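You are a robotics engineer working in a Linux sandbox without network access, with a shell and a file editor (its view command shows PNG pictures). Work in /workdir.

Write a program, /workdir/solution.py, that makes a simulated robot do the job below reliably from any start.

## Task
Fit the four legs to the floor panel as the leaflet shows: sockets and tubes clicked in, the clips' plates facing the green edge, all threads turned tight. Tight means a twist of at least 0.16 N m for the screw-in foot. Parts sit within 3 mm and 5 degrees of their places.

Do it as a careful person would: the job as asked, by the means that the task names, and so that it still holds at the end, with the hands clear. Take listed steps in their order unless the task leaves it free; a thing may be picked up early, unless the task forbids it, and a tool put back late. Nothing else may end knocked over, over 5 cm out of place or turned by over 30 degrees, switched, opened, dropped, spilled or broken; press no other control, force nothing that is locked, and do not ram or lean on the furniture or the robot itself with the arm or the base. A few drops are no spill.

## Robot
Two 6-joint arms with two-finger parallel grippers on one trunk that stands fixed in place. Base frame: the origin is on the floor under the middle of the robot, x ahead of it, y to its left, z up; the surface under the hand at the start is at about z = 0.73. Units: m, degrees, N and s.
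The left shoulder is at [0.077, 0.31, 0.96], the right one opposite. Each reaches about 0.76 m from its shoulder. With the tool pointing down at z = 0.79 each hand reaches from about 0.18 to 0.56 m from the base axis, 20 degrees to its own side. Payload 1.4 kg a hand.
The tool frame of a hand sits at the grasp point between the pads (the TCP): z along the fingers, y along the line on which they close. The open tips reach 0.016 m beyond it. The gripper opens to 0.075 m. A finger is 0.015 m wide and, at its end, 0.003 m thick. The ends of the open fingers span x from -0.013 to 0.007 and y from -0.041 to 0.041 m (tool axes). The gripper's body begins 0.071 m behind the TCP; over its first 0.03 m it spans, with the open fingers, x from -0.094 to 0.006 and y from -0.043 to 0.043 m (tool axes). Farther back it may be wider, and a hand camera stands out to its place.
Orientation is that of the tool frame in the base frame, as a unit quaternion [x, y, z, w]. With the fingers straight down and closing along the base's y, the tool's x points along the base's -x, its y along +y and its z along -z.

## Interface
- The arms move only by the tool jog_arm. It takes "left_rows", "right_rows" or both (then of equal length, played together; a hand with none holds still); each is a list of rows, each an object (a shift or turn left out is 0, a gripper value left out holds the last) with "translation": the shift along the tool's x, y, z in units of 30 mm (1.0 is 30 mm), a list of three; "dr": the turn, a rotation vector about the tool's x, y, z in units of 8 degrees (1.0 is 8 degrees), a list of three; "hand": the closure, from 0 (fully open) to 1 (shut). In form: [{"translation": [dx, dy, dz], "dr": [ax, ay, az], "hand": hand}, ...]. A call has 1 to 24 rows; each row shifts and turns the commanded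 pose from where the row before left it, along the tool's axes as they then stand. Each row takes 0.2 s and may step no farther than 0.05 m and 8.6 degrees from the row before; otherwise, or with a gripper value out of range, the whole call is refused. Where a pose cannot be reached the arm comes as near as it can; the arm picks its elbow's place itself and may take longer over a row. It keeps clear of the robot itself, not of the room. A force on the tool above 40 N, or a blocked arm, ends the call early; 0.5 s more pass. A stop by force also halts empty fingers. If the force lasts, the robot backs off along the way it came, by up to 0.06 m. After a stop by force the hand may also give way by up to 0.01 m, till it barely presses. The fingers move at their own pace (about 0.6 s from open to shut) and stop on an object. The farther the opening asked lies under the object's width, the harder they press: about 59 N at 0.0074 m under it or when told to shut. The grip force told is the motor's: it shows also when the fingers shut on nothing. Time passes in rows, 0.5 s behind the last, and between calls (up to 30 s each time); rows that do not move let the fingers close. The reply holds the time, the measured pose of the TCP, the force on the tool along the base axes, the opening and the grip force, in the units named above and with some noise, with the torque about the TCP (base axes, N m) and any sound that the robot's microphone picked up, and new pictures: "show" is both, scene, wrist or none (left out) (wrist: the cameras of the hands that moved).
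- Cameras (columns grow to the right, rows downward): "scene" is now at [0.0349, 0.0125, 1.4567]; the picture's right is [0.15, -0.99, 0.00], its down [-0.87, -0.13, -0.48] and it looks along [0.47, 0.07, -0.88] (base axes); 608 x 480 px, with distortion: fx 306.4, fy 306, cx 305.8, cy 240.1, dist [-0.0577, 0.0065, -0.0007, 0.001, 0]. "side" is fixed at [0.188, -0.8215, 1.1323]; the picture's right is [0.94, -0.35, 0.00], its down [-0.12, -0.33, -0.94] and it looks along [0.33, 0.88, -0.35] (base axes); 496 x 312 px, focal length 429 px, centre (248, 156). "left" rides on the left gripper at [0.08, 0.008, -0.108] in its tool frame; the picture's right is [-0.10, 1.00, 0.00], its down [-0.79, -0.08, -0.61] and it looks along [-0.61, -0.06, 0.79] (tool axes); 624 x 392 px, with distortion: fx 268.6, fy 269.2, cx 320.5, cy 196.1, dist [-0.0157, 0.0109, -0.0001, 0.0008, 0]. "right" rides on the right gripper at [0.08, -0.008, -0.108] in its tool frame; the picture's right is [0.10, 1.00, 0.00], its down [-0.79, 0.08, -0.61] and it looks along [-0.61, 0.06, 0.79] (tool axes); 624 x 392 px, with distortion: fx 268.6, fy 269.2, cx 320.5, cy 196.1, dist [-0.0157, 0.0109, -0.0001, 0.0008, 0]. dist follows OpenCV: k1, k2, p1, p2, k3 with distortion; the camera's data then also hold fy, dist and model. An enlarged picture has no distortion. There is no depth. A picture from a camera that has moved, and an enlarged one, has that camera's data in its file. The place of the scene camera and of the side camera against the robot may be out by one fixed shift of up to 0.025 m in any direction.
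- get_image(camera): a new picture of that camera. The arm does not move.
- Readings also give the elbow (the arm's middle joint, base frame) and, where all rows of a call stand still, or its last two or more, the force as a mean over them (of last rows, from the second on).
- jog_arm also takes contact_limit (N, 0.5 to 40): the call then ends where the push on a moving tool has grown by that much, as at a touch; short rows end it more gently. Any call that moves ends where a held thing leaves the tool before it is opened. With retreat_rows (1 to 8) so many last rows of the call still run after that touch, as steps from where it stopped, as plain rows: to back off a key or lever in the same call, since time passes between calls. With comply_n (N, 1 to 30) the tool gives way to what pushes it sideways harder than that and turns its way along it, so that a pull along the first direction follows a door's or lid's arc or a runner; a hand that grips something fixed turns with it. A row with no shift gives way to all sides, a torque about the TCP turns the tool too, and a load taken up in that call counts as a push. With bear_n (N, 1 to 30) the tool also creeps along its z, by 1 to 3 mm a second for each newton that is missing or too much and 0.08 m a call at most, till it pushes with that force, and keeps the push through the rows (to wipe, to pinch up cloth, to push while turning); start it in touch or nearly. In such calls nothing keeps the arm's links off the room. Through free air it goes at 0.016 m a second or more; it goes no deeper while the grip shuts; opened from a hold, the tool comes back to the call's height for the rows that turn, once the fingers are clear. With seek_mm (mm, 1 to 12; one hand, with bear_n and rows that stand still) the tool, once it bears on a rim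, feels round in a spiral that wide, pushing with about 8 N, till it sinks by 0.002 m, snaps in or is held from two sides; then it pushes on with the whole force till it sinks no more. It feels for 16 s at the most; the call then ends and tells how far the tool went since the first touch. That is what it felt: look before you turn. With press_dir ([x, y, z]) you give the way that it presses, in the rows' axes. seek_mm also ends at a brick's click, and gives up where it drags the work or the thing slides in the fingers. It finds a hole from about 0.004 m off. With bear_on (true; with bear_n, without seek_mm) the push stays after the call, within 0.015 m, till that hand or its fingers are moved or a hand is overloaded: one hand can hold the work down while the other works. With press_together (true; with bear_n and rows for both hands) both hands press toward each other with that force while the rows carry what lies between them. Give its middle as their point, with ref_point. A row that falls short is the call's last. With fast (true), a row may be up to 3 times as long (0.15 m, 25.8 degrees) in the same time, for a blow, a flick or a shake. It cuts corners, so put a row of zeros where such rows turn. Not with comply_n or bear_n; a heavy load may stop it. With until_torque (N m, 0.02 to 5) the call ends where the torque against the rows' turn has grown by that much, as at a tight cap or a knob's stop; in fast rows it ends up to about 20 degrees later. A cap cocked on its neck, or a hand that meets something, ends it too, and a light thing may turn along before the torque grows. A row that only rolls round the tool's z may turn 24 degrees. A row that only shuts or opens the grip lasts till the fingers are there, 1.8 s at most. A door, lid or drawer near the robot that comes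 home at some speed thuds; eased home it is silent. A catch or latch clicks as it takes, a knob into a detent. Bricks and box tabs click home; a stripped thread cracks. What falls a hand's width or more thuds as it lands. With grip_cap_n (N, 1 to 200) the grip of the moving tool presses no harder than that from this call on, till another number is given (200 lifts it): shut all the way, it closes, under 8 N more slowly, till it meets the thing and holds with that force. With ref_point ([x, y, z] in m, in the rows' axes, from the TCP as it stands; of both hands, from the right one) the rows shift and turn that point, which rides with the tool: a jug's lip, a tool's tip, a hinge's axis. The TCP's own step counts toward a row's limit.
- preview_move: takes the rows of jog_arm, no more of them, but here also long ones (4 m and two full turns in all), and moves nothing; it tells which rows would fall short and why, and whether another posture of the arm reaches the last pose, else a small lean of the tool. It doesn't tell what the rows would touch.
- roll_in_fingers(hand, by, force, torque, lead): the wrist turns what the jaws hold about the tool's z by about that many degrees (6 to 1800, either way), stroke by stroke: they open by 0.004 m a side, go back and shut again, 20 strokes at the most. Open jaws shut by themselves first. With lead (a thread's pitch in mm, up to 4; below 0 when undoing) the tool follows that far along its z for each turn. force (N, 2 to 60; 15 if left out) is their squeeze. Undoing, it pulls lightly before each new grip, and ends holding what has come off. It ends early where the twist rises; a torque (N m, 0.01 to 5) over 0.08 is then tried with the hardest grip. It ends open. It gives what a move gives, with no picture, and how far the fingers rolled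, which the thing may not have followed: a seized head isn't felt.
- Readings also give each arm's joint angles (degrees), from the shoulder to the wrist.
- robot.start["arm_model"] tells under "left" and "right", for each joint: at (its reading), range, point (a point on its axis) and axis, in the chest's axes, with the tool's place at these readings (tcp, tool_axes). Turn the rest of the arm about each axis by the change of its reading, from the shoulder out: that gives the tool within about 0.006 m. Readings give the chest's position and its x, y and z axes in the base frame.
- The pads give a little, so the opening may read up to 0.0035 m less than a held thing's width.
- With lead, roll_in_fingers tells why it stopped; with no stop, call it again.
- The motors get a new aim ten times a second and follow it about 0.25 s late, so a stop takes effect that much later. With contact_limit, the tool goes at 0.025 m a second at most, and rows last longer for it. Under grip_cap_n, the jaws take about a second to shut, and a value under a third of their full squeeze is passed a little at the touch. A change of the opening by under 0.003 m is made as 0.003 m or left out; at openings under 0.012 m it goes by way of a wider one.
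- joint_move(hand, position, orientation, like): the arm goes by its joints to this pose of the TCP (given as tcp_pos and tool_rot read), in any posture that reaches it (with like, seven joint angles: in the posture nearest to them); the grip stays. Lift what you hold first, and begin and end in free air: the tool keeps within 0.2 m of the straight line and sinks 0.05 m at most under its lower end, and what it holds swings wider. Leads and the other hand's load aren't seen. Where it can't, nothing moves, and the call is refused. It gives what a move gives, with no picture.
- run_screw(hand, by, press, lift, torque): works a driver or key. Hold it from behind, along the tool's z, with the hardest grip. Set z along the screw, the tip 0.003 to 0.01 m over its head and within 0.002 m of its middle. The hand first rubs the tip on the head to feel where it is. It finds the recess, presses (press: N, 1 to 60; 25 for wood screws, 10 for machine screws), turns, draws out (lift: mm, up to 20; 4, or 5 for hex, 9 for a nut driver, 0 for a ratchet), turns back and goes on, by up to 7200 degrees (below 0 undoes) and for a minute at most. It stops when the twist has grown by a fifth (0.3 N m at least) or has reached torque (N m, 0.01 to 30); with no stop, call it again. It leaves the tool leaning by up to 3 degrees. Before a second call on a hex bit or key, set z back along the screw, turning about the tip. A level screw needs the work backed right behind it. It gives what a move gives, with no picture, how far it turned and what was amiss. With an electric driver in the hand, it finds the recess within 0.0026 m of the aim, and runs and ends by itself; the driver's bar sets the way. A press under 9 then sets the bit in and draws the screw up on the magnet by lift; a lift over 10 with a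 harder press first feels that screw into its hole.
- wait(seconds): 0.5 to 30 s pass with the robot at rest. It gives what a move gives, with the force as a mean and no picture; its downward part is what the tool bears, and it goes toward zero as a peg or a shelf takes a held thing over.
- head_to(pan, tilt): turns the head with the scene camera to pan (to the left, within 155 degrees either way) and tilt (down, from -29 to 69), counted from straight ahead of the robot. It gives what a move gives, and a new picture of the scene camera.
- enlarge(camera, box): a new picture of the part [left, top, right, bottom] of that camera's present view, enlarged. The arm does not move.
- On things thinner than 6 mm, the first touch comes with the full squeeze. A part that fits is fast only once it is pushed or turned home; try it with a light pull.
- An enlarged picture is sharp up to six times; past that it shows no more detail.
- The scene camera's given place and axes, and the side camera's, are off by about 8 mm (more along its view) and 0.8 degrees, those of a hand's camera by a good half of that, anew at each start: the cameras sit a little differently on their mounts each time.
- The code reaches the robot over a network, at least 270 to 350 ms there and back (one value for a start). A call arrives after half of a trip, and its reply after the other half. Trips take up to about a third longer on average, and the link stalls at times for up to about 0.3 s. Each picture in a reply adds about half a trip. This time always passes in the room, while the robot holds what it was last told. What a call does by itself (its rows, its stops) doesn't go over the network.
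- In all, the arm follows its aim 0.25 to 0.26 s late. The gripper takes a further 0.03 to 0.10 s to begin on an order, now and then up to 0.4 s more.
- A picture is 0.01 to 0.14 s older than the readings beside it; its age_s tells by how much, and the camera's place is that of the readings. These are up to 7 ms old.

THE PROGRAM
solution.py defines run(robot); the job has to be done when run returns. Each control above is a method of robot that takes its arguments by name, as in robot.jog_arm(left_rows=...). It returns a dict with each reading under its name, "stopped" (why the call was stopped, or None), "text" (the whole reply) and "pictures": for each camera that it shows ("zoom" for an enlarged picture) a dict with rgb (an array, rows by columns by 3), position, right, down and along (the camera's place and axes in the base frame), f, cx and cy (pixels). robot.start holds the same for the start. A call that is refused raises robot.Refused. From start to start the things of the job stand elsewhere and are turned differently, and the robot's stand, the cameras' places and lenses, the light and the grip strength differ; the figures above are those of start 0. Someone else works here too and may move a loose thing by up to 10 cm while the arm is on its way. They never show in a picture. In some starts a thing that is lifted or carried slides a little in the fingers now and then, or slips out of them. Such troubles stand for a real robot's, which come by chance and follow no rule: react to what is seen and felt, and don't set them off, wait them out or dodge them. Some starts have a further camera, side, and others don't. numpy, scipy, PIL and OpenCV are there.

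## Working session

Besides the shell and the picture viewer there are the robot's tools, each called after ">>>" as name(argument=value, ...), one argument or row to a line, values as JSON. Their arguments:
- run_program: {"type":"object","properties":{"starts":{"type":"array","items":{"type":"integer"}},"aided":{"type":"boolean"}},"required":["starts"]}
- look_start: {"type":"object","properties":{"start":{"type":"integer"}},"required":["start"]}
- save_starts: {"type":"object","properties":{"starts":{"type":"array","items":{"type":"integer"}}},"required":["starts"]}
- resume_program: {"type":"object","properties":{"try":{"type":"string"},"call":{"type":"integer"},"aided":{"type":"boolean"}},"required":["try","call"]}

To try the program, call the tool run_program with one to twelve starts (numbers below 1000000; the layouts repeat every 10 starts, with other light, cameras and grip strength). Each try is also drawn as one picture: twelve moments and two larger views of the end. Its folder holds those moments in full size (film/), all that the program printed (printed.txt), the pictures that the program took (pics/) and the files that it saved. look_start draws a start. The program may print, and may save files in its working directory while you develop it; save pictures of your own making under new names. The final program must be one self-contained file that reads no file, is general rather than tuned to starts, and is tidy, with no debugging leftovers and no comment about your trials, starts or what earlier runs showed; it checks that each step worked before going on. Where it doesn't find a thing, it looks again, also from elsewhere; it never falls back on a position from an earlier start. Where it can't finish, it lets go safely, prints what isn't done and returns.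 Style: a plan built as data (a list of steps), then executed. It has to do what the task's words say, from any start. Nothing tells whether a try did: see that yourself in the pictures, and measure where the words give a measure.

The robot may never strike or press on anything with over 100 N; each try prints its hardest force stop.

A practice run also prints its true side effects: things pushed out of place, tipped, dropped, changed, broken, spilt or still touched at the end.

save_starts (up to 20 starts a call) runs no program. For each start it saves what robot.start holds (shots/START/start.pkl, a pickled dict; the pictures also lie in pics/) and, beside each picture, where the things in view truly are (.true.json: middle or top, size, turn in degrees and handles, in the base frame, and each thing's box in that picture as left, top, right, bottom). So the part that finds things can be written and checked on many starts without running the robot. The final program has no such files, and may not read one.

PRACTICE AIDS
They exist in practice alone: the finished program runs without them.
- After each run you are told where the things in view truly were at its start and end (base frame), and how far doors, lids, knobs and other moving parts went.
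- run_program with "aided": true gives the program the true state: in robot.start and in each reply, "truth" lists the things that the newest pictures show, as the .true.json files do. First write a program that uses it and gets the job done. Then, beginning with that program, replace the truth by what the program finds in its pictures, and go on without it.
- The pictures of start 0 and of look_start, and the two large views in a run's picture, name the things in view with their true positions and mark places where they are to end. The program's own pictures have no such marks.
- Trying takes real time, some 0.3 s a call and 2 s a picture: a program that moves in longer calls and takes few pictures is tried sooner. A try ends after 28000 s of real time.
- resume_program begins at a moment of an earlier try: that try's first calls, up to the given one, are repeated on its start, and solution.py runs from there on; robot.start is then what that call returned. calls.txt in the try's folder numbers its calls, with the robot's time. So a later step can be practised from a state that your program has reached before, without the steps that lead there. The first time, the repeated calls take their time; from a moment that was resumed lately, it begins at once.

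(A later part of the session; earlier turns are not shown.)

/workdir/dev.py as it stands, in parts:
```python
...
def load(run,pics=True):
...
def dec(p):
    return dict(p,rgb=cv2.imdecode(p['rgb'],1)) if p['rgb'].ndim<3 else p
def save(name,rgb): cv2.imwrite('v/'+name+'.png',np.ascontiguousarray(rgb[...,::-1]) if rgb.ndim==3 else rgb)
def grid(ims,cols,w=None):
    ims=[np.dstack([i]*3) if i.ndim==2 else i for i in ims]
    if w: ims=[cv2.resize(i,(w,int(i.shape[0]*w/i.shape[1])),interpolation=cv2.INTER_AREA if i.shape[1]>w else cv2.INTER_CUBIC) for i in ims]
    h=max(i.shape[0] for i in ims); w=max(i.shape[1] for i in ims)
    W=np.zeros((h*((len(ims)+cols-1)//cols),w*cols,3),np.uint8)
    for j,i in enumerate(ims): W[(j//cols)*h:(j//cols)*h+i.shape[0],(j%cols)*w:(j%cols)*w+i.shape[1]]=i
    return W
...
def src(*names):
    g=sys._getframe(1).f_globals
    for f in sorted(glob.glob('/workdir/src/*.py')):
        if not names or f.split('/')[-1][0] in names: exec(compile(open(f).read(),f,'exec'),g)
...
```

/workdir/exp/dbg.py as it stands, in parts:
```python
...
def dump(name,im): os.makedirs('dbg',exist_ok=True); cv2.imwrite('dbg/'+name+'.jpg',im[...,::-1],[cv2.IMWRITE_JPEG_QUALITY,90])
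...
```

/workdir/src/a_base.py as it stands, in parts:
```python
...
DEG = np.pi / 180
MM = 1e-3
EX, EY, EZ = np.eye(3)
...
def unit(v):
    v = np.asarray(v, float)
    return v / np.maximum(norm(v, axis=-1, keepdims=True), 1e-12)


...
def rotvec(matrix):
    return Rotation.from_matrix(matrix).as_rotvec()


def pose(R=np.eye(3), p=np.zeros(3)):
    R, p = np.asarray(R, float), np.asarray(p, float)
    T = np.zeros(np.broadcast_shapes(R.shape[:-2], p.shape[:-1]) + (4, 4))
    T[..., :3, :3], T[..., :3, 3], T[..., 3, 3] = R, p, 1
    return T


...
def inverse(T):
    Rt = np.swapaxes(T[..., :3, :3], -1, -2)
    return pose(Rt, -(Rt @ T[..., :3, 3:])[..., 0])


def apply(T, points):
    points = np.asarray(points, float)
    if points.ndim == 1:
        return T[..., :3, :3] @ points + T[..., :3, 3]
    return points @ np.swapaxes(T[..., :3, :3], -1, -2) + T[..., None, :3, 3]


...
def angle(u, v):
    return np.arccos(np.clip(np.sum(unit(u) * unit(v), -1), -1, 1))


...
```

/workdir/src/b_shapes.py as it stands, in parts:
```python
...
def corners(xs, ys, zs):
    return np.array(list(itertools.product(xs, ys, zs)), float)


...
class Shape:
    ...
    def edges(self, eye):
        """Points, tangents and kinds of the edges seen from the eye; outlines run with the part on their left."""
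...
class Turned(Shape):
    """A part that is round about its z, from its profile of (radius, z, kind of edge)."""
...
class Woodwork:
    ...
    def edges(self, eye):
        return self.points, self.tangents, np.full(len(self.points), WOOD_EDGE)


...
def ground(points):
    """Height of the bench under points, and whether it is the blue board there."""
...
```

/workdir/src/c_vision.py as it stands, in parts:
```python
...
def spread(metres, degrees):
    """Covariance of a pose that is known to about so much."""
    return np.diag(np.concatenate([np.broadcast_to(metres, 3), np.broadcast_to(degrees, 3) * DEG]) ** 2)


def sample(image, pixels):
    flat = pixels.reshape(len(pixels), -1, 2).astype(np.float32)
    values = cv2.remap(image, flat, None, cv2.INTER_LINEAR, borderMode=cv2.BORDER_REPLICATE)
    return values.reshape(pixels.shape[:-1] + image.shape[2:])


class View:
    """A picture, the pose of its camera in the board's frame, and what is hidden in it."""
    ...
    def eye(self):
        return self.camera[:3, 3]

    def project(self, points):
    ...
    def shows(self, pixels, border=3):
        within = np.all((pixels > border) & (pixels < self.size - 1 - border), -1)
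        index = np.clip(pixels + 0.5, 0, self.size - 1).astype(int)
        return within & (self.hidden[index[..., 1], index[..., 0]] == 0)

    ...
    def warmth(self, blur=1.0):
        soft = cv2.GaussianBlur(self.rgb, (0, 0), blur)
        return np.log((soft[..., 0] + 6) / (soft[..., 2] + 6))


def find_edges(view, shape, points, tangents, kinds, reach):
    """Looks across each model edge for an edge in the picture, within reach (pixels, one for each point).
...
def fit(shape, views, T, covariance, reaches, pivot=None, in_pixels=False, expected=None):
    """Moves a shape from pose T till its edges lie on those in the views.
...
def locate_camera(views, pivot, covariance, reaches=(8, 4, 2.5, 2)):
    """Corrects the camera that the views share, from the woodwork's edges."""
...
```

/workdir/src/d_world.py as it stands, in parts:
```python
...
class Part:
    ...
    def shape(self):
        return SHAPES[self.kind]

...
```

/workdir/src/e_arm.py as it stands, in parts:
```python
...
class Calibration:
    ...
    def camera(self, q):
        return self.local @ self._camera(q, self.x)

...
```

```bash
cd /workdir && export OMP_NUM_THREADS=1 OPENBLAS_NUM_THREADS=1; cat > t.py <<'E'
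from dev import *
src('a','b','c')
def stitched(pictures, camera, focal=1400.0):
    spans = np.array([[(-p["cx"] / p["f"], -p["cy"] / p["f"]), ((p["rgb"].shape[1] - p["cx"]) / p["f"], (p["rgb"].shape[0] - p["cy"]) / p["f"])] for p in pictures])
    low, high = spans.min((0, 1)), spans.max((0, 1))
    centre, size = -low * focal, tuple(np.ceil((high - low) * focal).astype(int).tolist())
    rgb, covered = np.zeros(size[::-1] + (3,), np.uint8), np.zeros(size[::-1], np.uint8)
    for p in pictures:
        scale = focal / p["f"]
        onto = np.array([[scale, 0, centre[0] - scale * p["cx"]], [0, scale, centre[1] - scale * p["cy"]]])
        cv2.warpAffine(p["rgb"], onto, size, rgb, cv2.INTER_LINEAR, cv2.BORDER_TRANSPARENT)
        covered |= cv2.warpAffine(np.ones(p["rgb"].shape[:2], np.uint8), onto, size, flags=cv2.INTER_NEAREST)
    view = View({"rgb": rgb, "f": focal, "cx": centre[0], "cy": centre[1]}, camera)
    view.hidden = 1 - covered
    return view
ims=[]
for s in range(10):
    S,Z,cam=pickle.load(open(f'data/tiles{s}.pkl','rb')); v=stitched(Z,cam)
    r=locate_camera([v],np.array([0,0,.75]),spread(.005,.5),(6,3,2))
    pickle.dump((v.rgb.astype(np.uint8),v.centre,v.camera,np.packbits(v.hidden)),open(f'data/mosaic{s}.pkl','wb'))
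    soft=cv2.GaussianBlur(v.rgb,(0,0),1.5); w=v.warmth(1.5); L=soft.mean(2)
    P=corners(np.arange(-.18,.185,.01),np.arange(-.45,.455,.01),[0]); P[:,2],blue=ground(P); uv=v.project(P)
    ws=sample(w,uv[:,None])[:,0]; Ls=sample(L,uv[:,None])[:,0]; wb=np.median(ws[blue]); ww=np.median(ws[~blue]); Lb=np.median(Ls[blue])
    print(s,v.size,r.support,'wb %.2f ww %.2f Lb %.0f'%(wb,ww,Lb),np.percentile(Ls[blue],[20,95]).round(),np.percentile((ws[blue]-wb)/(ww-wb),[5,30,70]).round(2),np.percentile((ws[~blue]-wb)/(ww-wb),[10,30,95]).round(2))
    c=(w-wb)/(ww-wb)
    if s in(0,3,6):
        ims+=[v.rgb.astype(np.uint8),cv2.applyColorMap((np.clip(c*.8+.15,0,1)*255).astype(np.uint8),cv2.COLORMAP_JET)[...,::-1]]
save('a',grid(ims,2,1000))
E
python t.py
```

```text
0 [2199  804] [np.float64(0.7676767676767676)] wb -0.14 ww 0.53 Lb 114 [ 81. 147.] [-0.04 -0.02  0.1 ] [0.66 0.97 1.11]
1 [2200  806] [np.float64(0.7689393939393939)] wb -0.06 ww 0.58 Lb 126 [ 86. 156.] [-0.04 -0.01  0.1 ] [0.63 0.95 1.13]
2 [2199  805] [np.float64(0.8106060606060606)] wb -0.15 ww 0.47 Lb 157 [103. 198.] [-0.06 -0.02  0.1 ] [0.7  0.96 1.13]
3 [2357  850] [np.float64(0.7563131313131313)] wb -0.16 ww 0.49 Lb 143 [106. 178.] [-0.06 -0.02  0.05] [0.41 0.96 1.11]
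4 [2355  851] [np.float64(0.7481012658227848)] wb -0.18 ww 0.45 Lb 126 [ 89. 161.] [-0.07 -0.03  0.09] [0.67 0.97 1.11]
5 [2353  850] [np.float64(0.8668478260869565)] wb -0.10 ww 0.55 Lb 126 [ 84. 157.] [-0.06 -0.02  0.09] [0.79 0.96 1.11]
6 [2357  852] [np.float64(0.7828282828282829)] wb -0.18 ww 0.49 Lb 116 [ 84. 143.] [-0.05 -0.02  0.09] [0.81 0.97 1.1 ]
7 [2357  854] [np.float64(0.7853535353535354)] wb -0.17 ww 0.49 Lb 132 [ 97. 161.] [-0.06 -0.03  0.08] [0.61 0.96 1.1 ]
8 [2360  854] [np.float64(0.7702020202020202)] wb -0.19 ww 0.42 Lb 146 [101. 187.] [-0.09 -0.03  0.09] [0.6  0.97 1.11]
9 [2355  852] [np.float64(0.7954545454545454)] wb -0.07 ww 0.63 Lb 91 [ 63. 114.] [-0.06 -0.03  0.09] [0.75 0.97 1.11]
```

View /workdir/v/a.png

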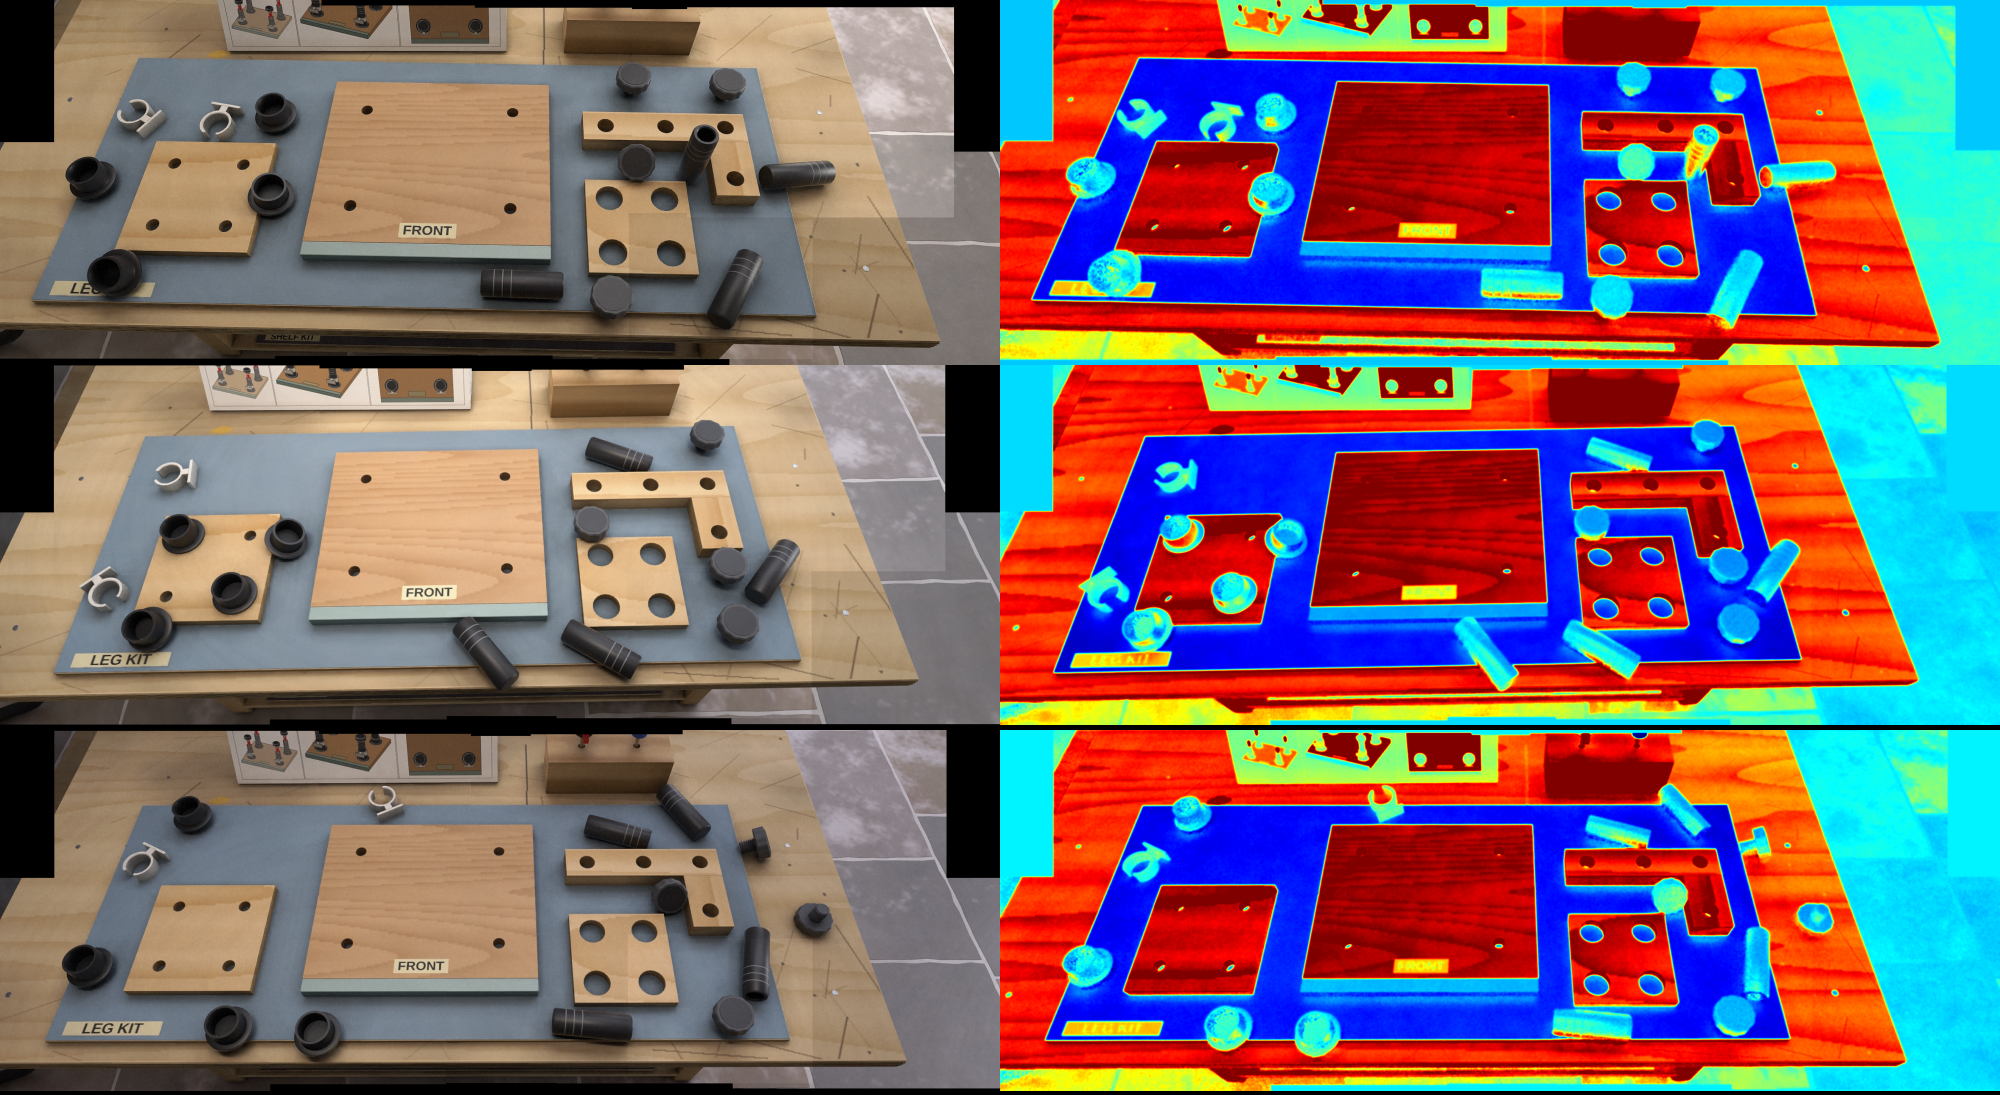

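```bash
cd /workdir && export OMP_NUM_THREADS=1 OPENBLAS_NUM_THREADS=1; cat > t.py <<'E'
from dev import *
src('a','b','c')
D=[]
for run in('012_start4','013_start4','015_start4'):
    L=load(run,False); z=None
    for n,nm,k,r in L:
        if nm=='enlarge': z=r['pictures']['zoom']
        if nm=='note' and k['tag']=='fit': D.append((run[:3],n,r['kind'],z,r['camera'],r['pose'],r['hidden']))
pickle.dump(D,open('data/fits.pkl','wb'))
ims=[]
for run,n,kind,z,cam,T,h in D:
    if (run,n) in(('013',15),('013',18),('012',44),('013',109)):
        im=dec(z)['rgb']; ims.append(cv2.resize((255*(im/255.)**.55).astype(np.uint8)[:260,130:500],None,fx=2.2,fy=2.2,interpolation=cv2.INTER_CUBIC))
save('a',grid(ims,2))
E
python t.py
```

```text
(no output)
```

View /workdir/v/a.png

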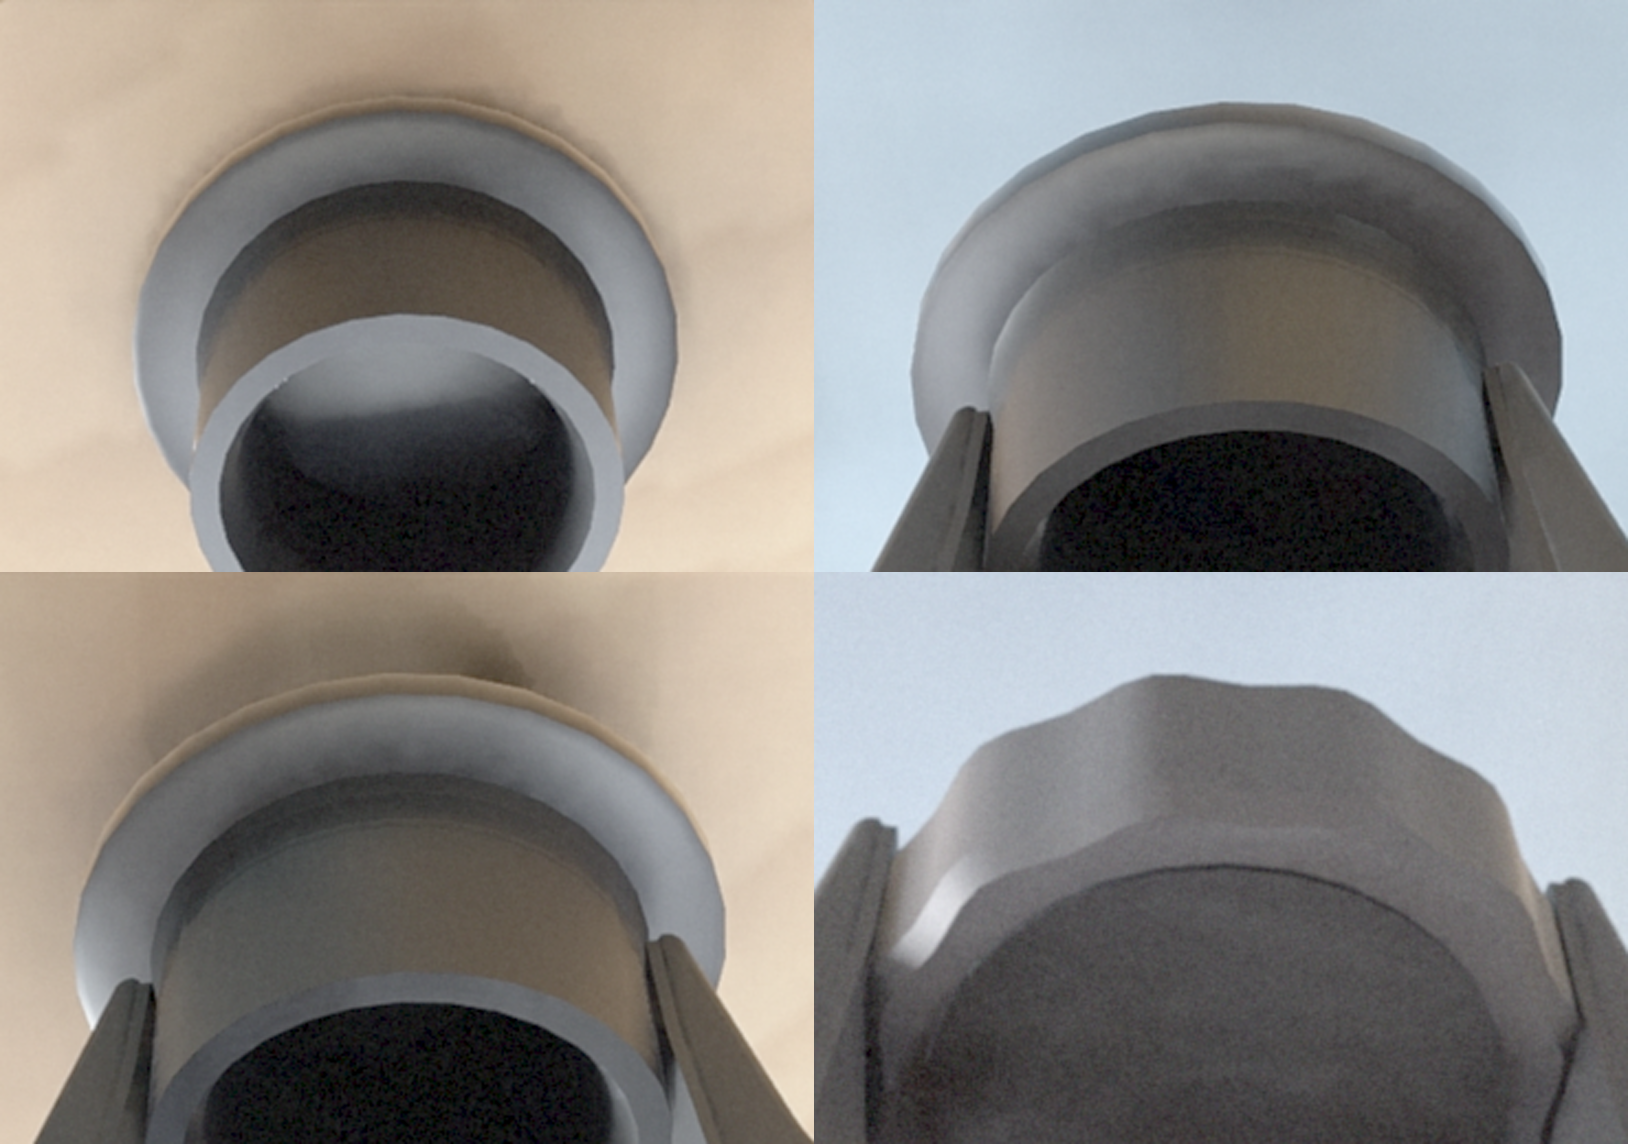

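```bash
cd /workdir && export OMP_NUM_THREADS=1 OPENBLAS_NUM_THREADS=1; cat > t.py <<'E'
from dev import *
src('a','b','c')
D=pickle.load(open('data/fits.pkl','rb'))
prof={'socket':[[6,-11,0],[7.3,-9.7,0],[7.3,0,0],[28,0,0],[27.9,2.5,1],[20.6,4,1],[20,7,0],[20,26,1],[17,26,1],[16.5,4,0]]}
P=np.array(prof['socket'],float); free=[3,4,5,7,8]
V=[]
for run,n,kind,z,cam,T,h in D:
    if kind!='socket': continue
    v=View(dec(z),cam); v.hidden=np.unpackbits(h)[:v.hidden.size].reshape(v.hidden.shape)
    known=(run,n) in(('012',10),('012',46),('012',44),('012',81),('013',10),('013',32),('012',38),('012',75))
    if known: T=pose(np.eye(3),T[:3,3])
    V.append([run,n,v,T,known,T])
for it in range(8):
    sh=Turned(P); A=np.zeros((2*len(P),)*2); b=np.zeros(2*len(P)); out=[]
    for e in V:
        run,n,v,T,known,T0=e; cov=spread(.003,.4 if known else 4)
        f=fit(sh,[v],T,cov,np.array([2,1.2,.8,.6])*MM,expected=T0); T=e[3]=f.pose
        p,t,k=sh.edges(apply(inverse(T),v.eye)); r=np.hypot(p[:,0],p[:,1]); d=np.hypot(r[:,None]-P[:,0]*MM,p[:,2:]-P[:,1]*MM); idx=d.argmin(1); ok=(d.min(1)<1e-6)&v.shows(v.project(apply(T,p)))
        p,t,k,idx=p[ok],t[ok],k[ok],idx[ok]; W=apply(T,p); px=(W-v.eye)@v.camera[:3,2]/v.focal[0]
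        uv,nr,fo,co=find_edges(v,sh,W,t@T[:3,:3].T,k,.8*MM/px); sl=np.stack([np.sum((v.project(W+1e-5*x)-uv)*nr,1) for x in np.eye(3)],1)/1e-5
        w=(co>.07)/(1+(fo/.8)**2); Jp=np.c_[sl,np.cross(W-apply(T,sh.middle),sl)]; Js=np.zeros((len(p),2*len(P)))
        Js[np.arange(len(p)),2*idx]=np.sum(sl*(unit(p*[1,1,0])@T[:3,:3].T),1)*MM; Js[np.arange(len(p)),2*idx+1]=sl@T[:3,2]*MM
        H=(Jp.T*w)@Jp+np.linalg.inv(cov); C=(Js.T*w)@Jp; drift=np.r_[np.zeros(3),rotvec(T[:3,:3]@T0[:3,:3].T)]
        A+=(Js.T*w)@Js-C@np.linalg.solve(H,C.T); b+=(Js.T*w)@fo-C@np.linalg.solve(H,(Jp.T*w)@fo-np.linalg.inv(cov)@drift)
        out.append('%s/%d z%.1f t%.1f s%.2f c%.2f'%(run,n,T[2,3]*1e3,angle(T[:3,2],EZ)/DEG,f.support[0],f.creases))
    pri=np.full((len(P),2),1e6); pri[free]=1; pri[7]=1e6; pri[8,1]=1e6; pri[3,1]=5
    P[:,:2]+=np.linalg.solve(A+np.diag(pri.ravel()),b).reshape(-1,2)
print(P.round(2)); print('\n'.join(out))
E
python t.py
```

```text
[[  6.   -11.     0.  ]
 [  7.3   -9.7    0.  ]
 [  7.3    0.     0.  ]
 [ 27.25   2.07   0.  ]
 [ 27.27   3.94   1.  ]
 [ 20.95   4.6    1.  ]
 [ 20.     7.     0.  ]
 [ 20.    26.     1.  ]
 [ 17.28  26.     1.  ]
 [ 16.5    4.     0.  ]]
012/10 z753.3 t0.4 s0.97 c0.92
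012/17 z800.8 t1.0 s1.00 c0.89
012/20 z778.6 t1.9 s1.00 c0.92
012/38 z759.1 t0.2 s1.00 c0.93
012/44 z759.8 t0.1 s1.00 c0.89
012/46 z753.5 t0.2 s0.96 c0.89
012/53 z799.4 t1.4 s0.98 c0.82
012/56 z774.2 t1.9 s0.92 c0.92
012/75 z750.8 t0.7 s0.88 c0.95
012/81 z760.2 t0.4 s0.97 c0.95
013/10 z753.7 t0.3 s0.97 c0.89
013/15 z799.0 t0.3 s0.98 c0.89
013/18 z773.1 t2.8 s1.00 c0.95
013/32 z760.1 t0.1 s0.98 c0.95
```

```bash
cd /workdir && export OMP_NUM_THREADS=1 OPENBLAS_NUM_THREADS=1; python - <<'E'
s=open('t.py').read()
s=s.replace("if known: T=pose(np.eye(3),T[:3,3])","known=known and n not in(38,75)\n    if known: T=pose(np.eye(3),np.r_[T[:2,3],.750 if n in(10,46) else .757])")
s=s.replace("cov=spread(.003,.4 if known else 4)","cov=spread([.003,.003,.0003 if known else .005],.4 if known else 4)").replace("drift=np.r_[np.zeros(3),","drift=np.r_[T[:3,3]-T0[:3,3],")
s=s.replace("pri[7]=1e6;","pri[7,1]=1e6;").replace("[20,7,0],[20,26,1],[17,26,1]","[20.4,7,0],[20.4,26,1],[17.5,26,1]").replace("[28,0,0],[27.9,2.5,1],[20.6,4,1]","[28,.5,0],[27.9,3,1],[21.3,4,1]")
open('t.py','w').write(s)
E
python t.py
```

```text
[[  6.   -11.     0.  ]
 [  7.3   -9.7    0.  ]
 [  7.3    0.     0.  ]
 [ 27.82   1.26   0.  ]
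 [ 27.99   3.38   1.  ]
 [ 21.47   4.     1.  ]
 [ 20.4    7.     0.  ]
 [ 20.53  26.     1.  ]
 [ 17.74  26.     1.  ]
 [ 16.5    4.     0.  ]]
012/10 z749.9 t0.3 s0.97 c0.92
012/17 z798.6 t1.0 s0.96 c0.93
012/20 z776.3 t2.0 s0.96 c0.95
012/38 z756.9 t0.2 s0.96 c0.93
012/44 z756.6 t0.1 s0.93 c0.90
012/46 z750.2 t0.1 s0.94 c0.89
012/53 z797.3 t1.4 s1.00 c0.89
012/56 z772.2 t2.0 s0.94 c0.90
012/75 z749.0 t1.2 s0.92 c0.92
012/81 z757.1 t0.4 s1.00 c0.96
013/10 z750.2 t0.3 s0.94 c0.90
013/15 z796.9 t0.5 s0.96 c0.92
013/18 z770.7 t2.8 s1.00 c0.95
013/32 z757.0 t0.0 s1.00 c0.95
```

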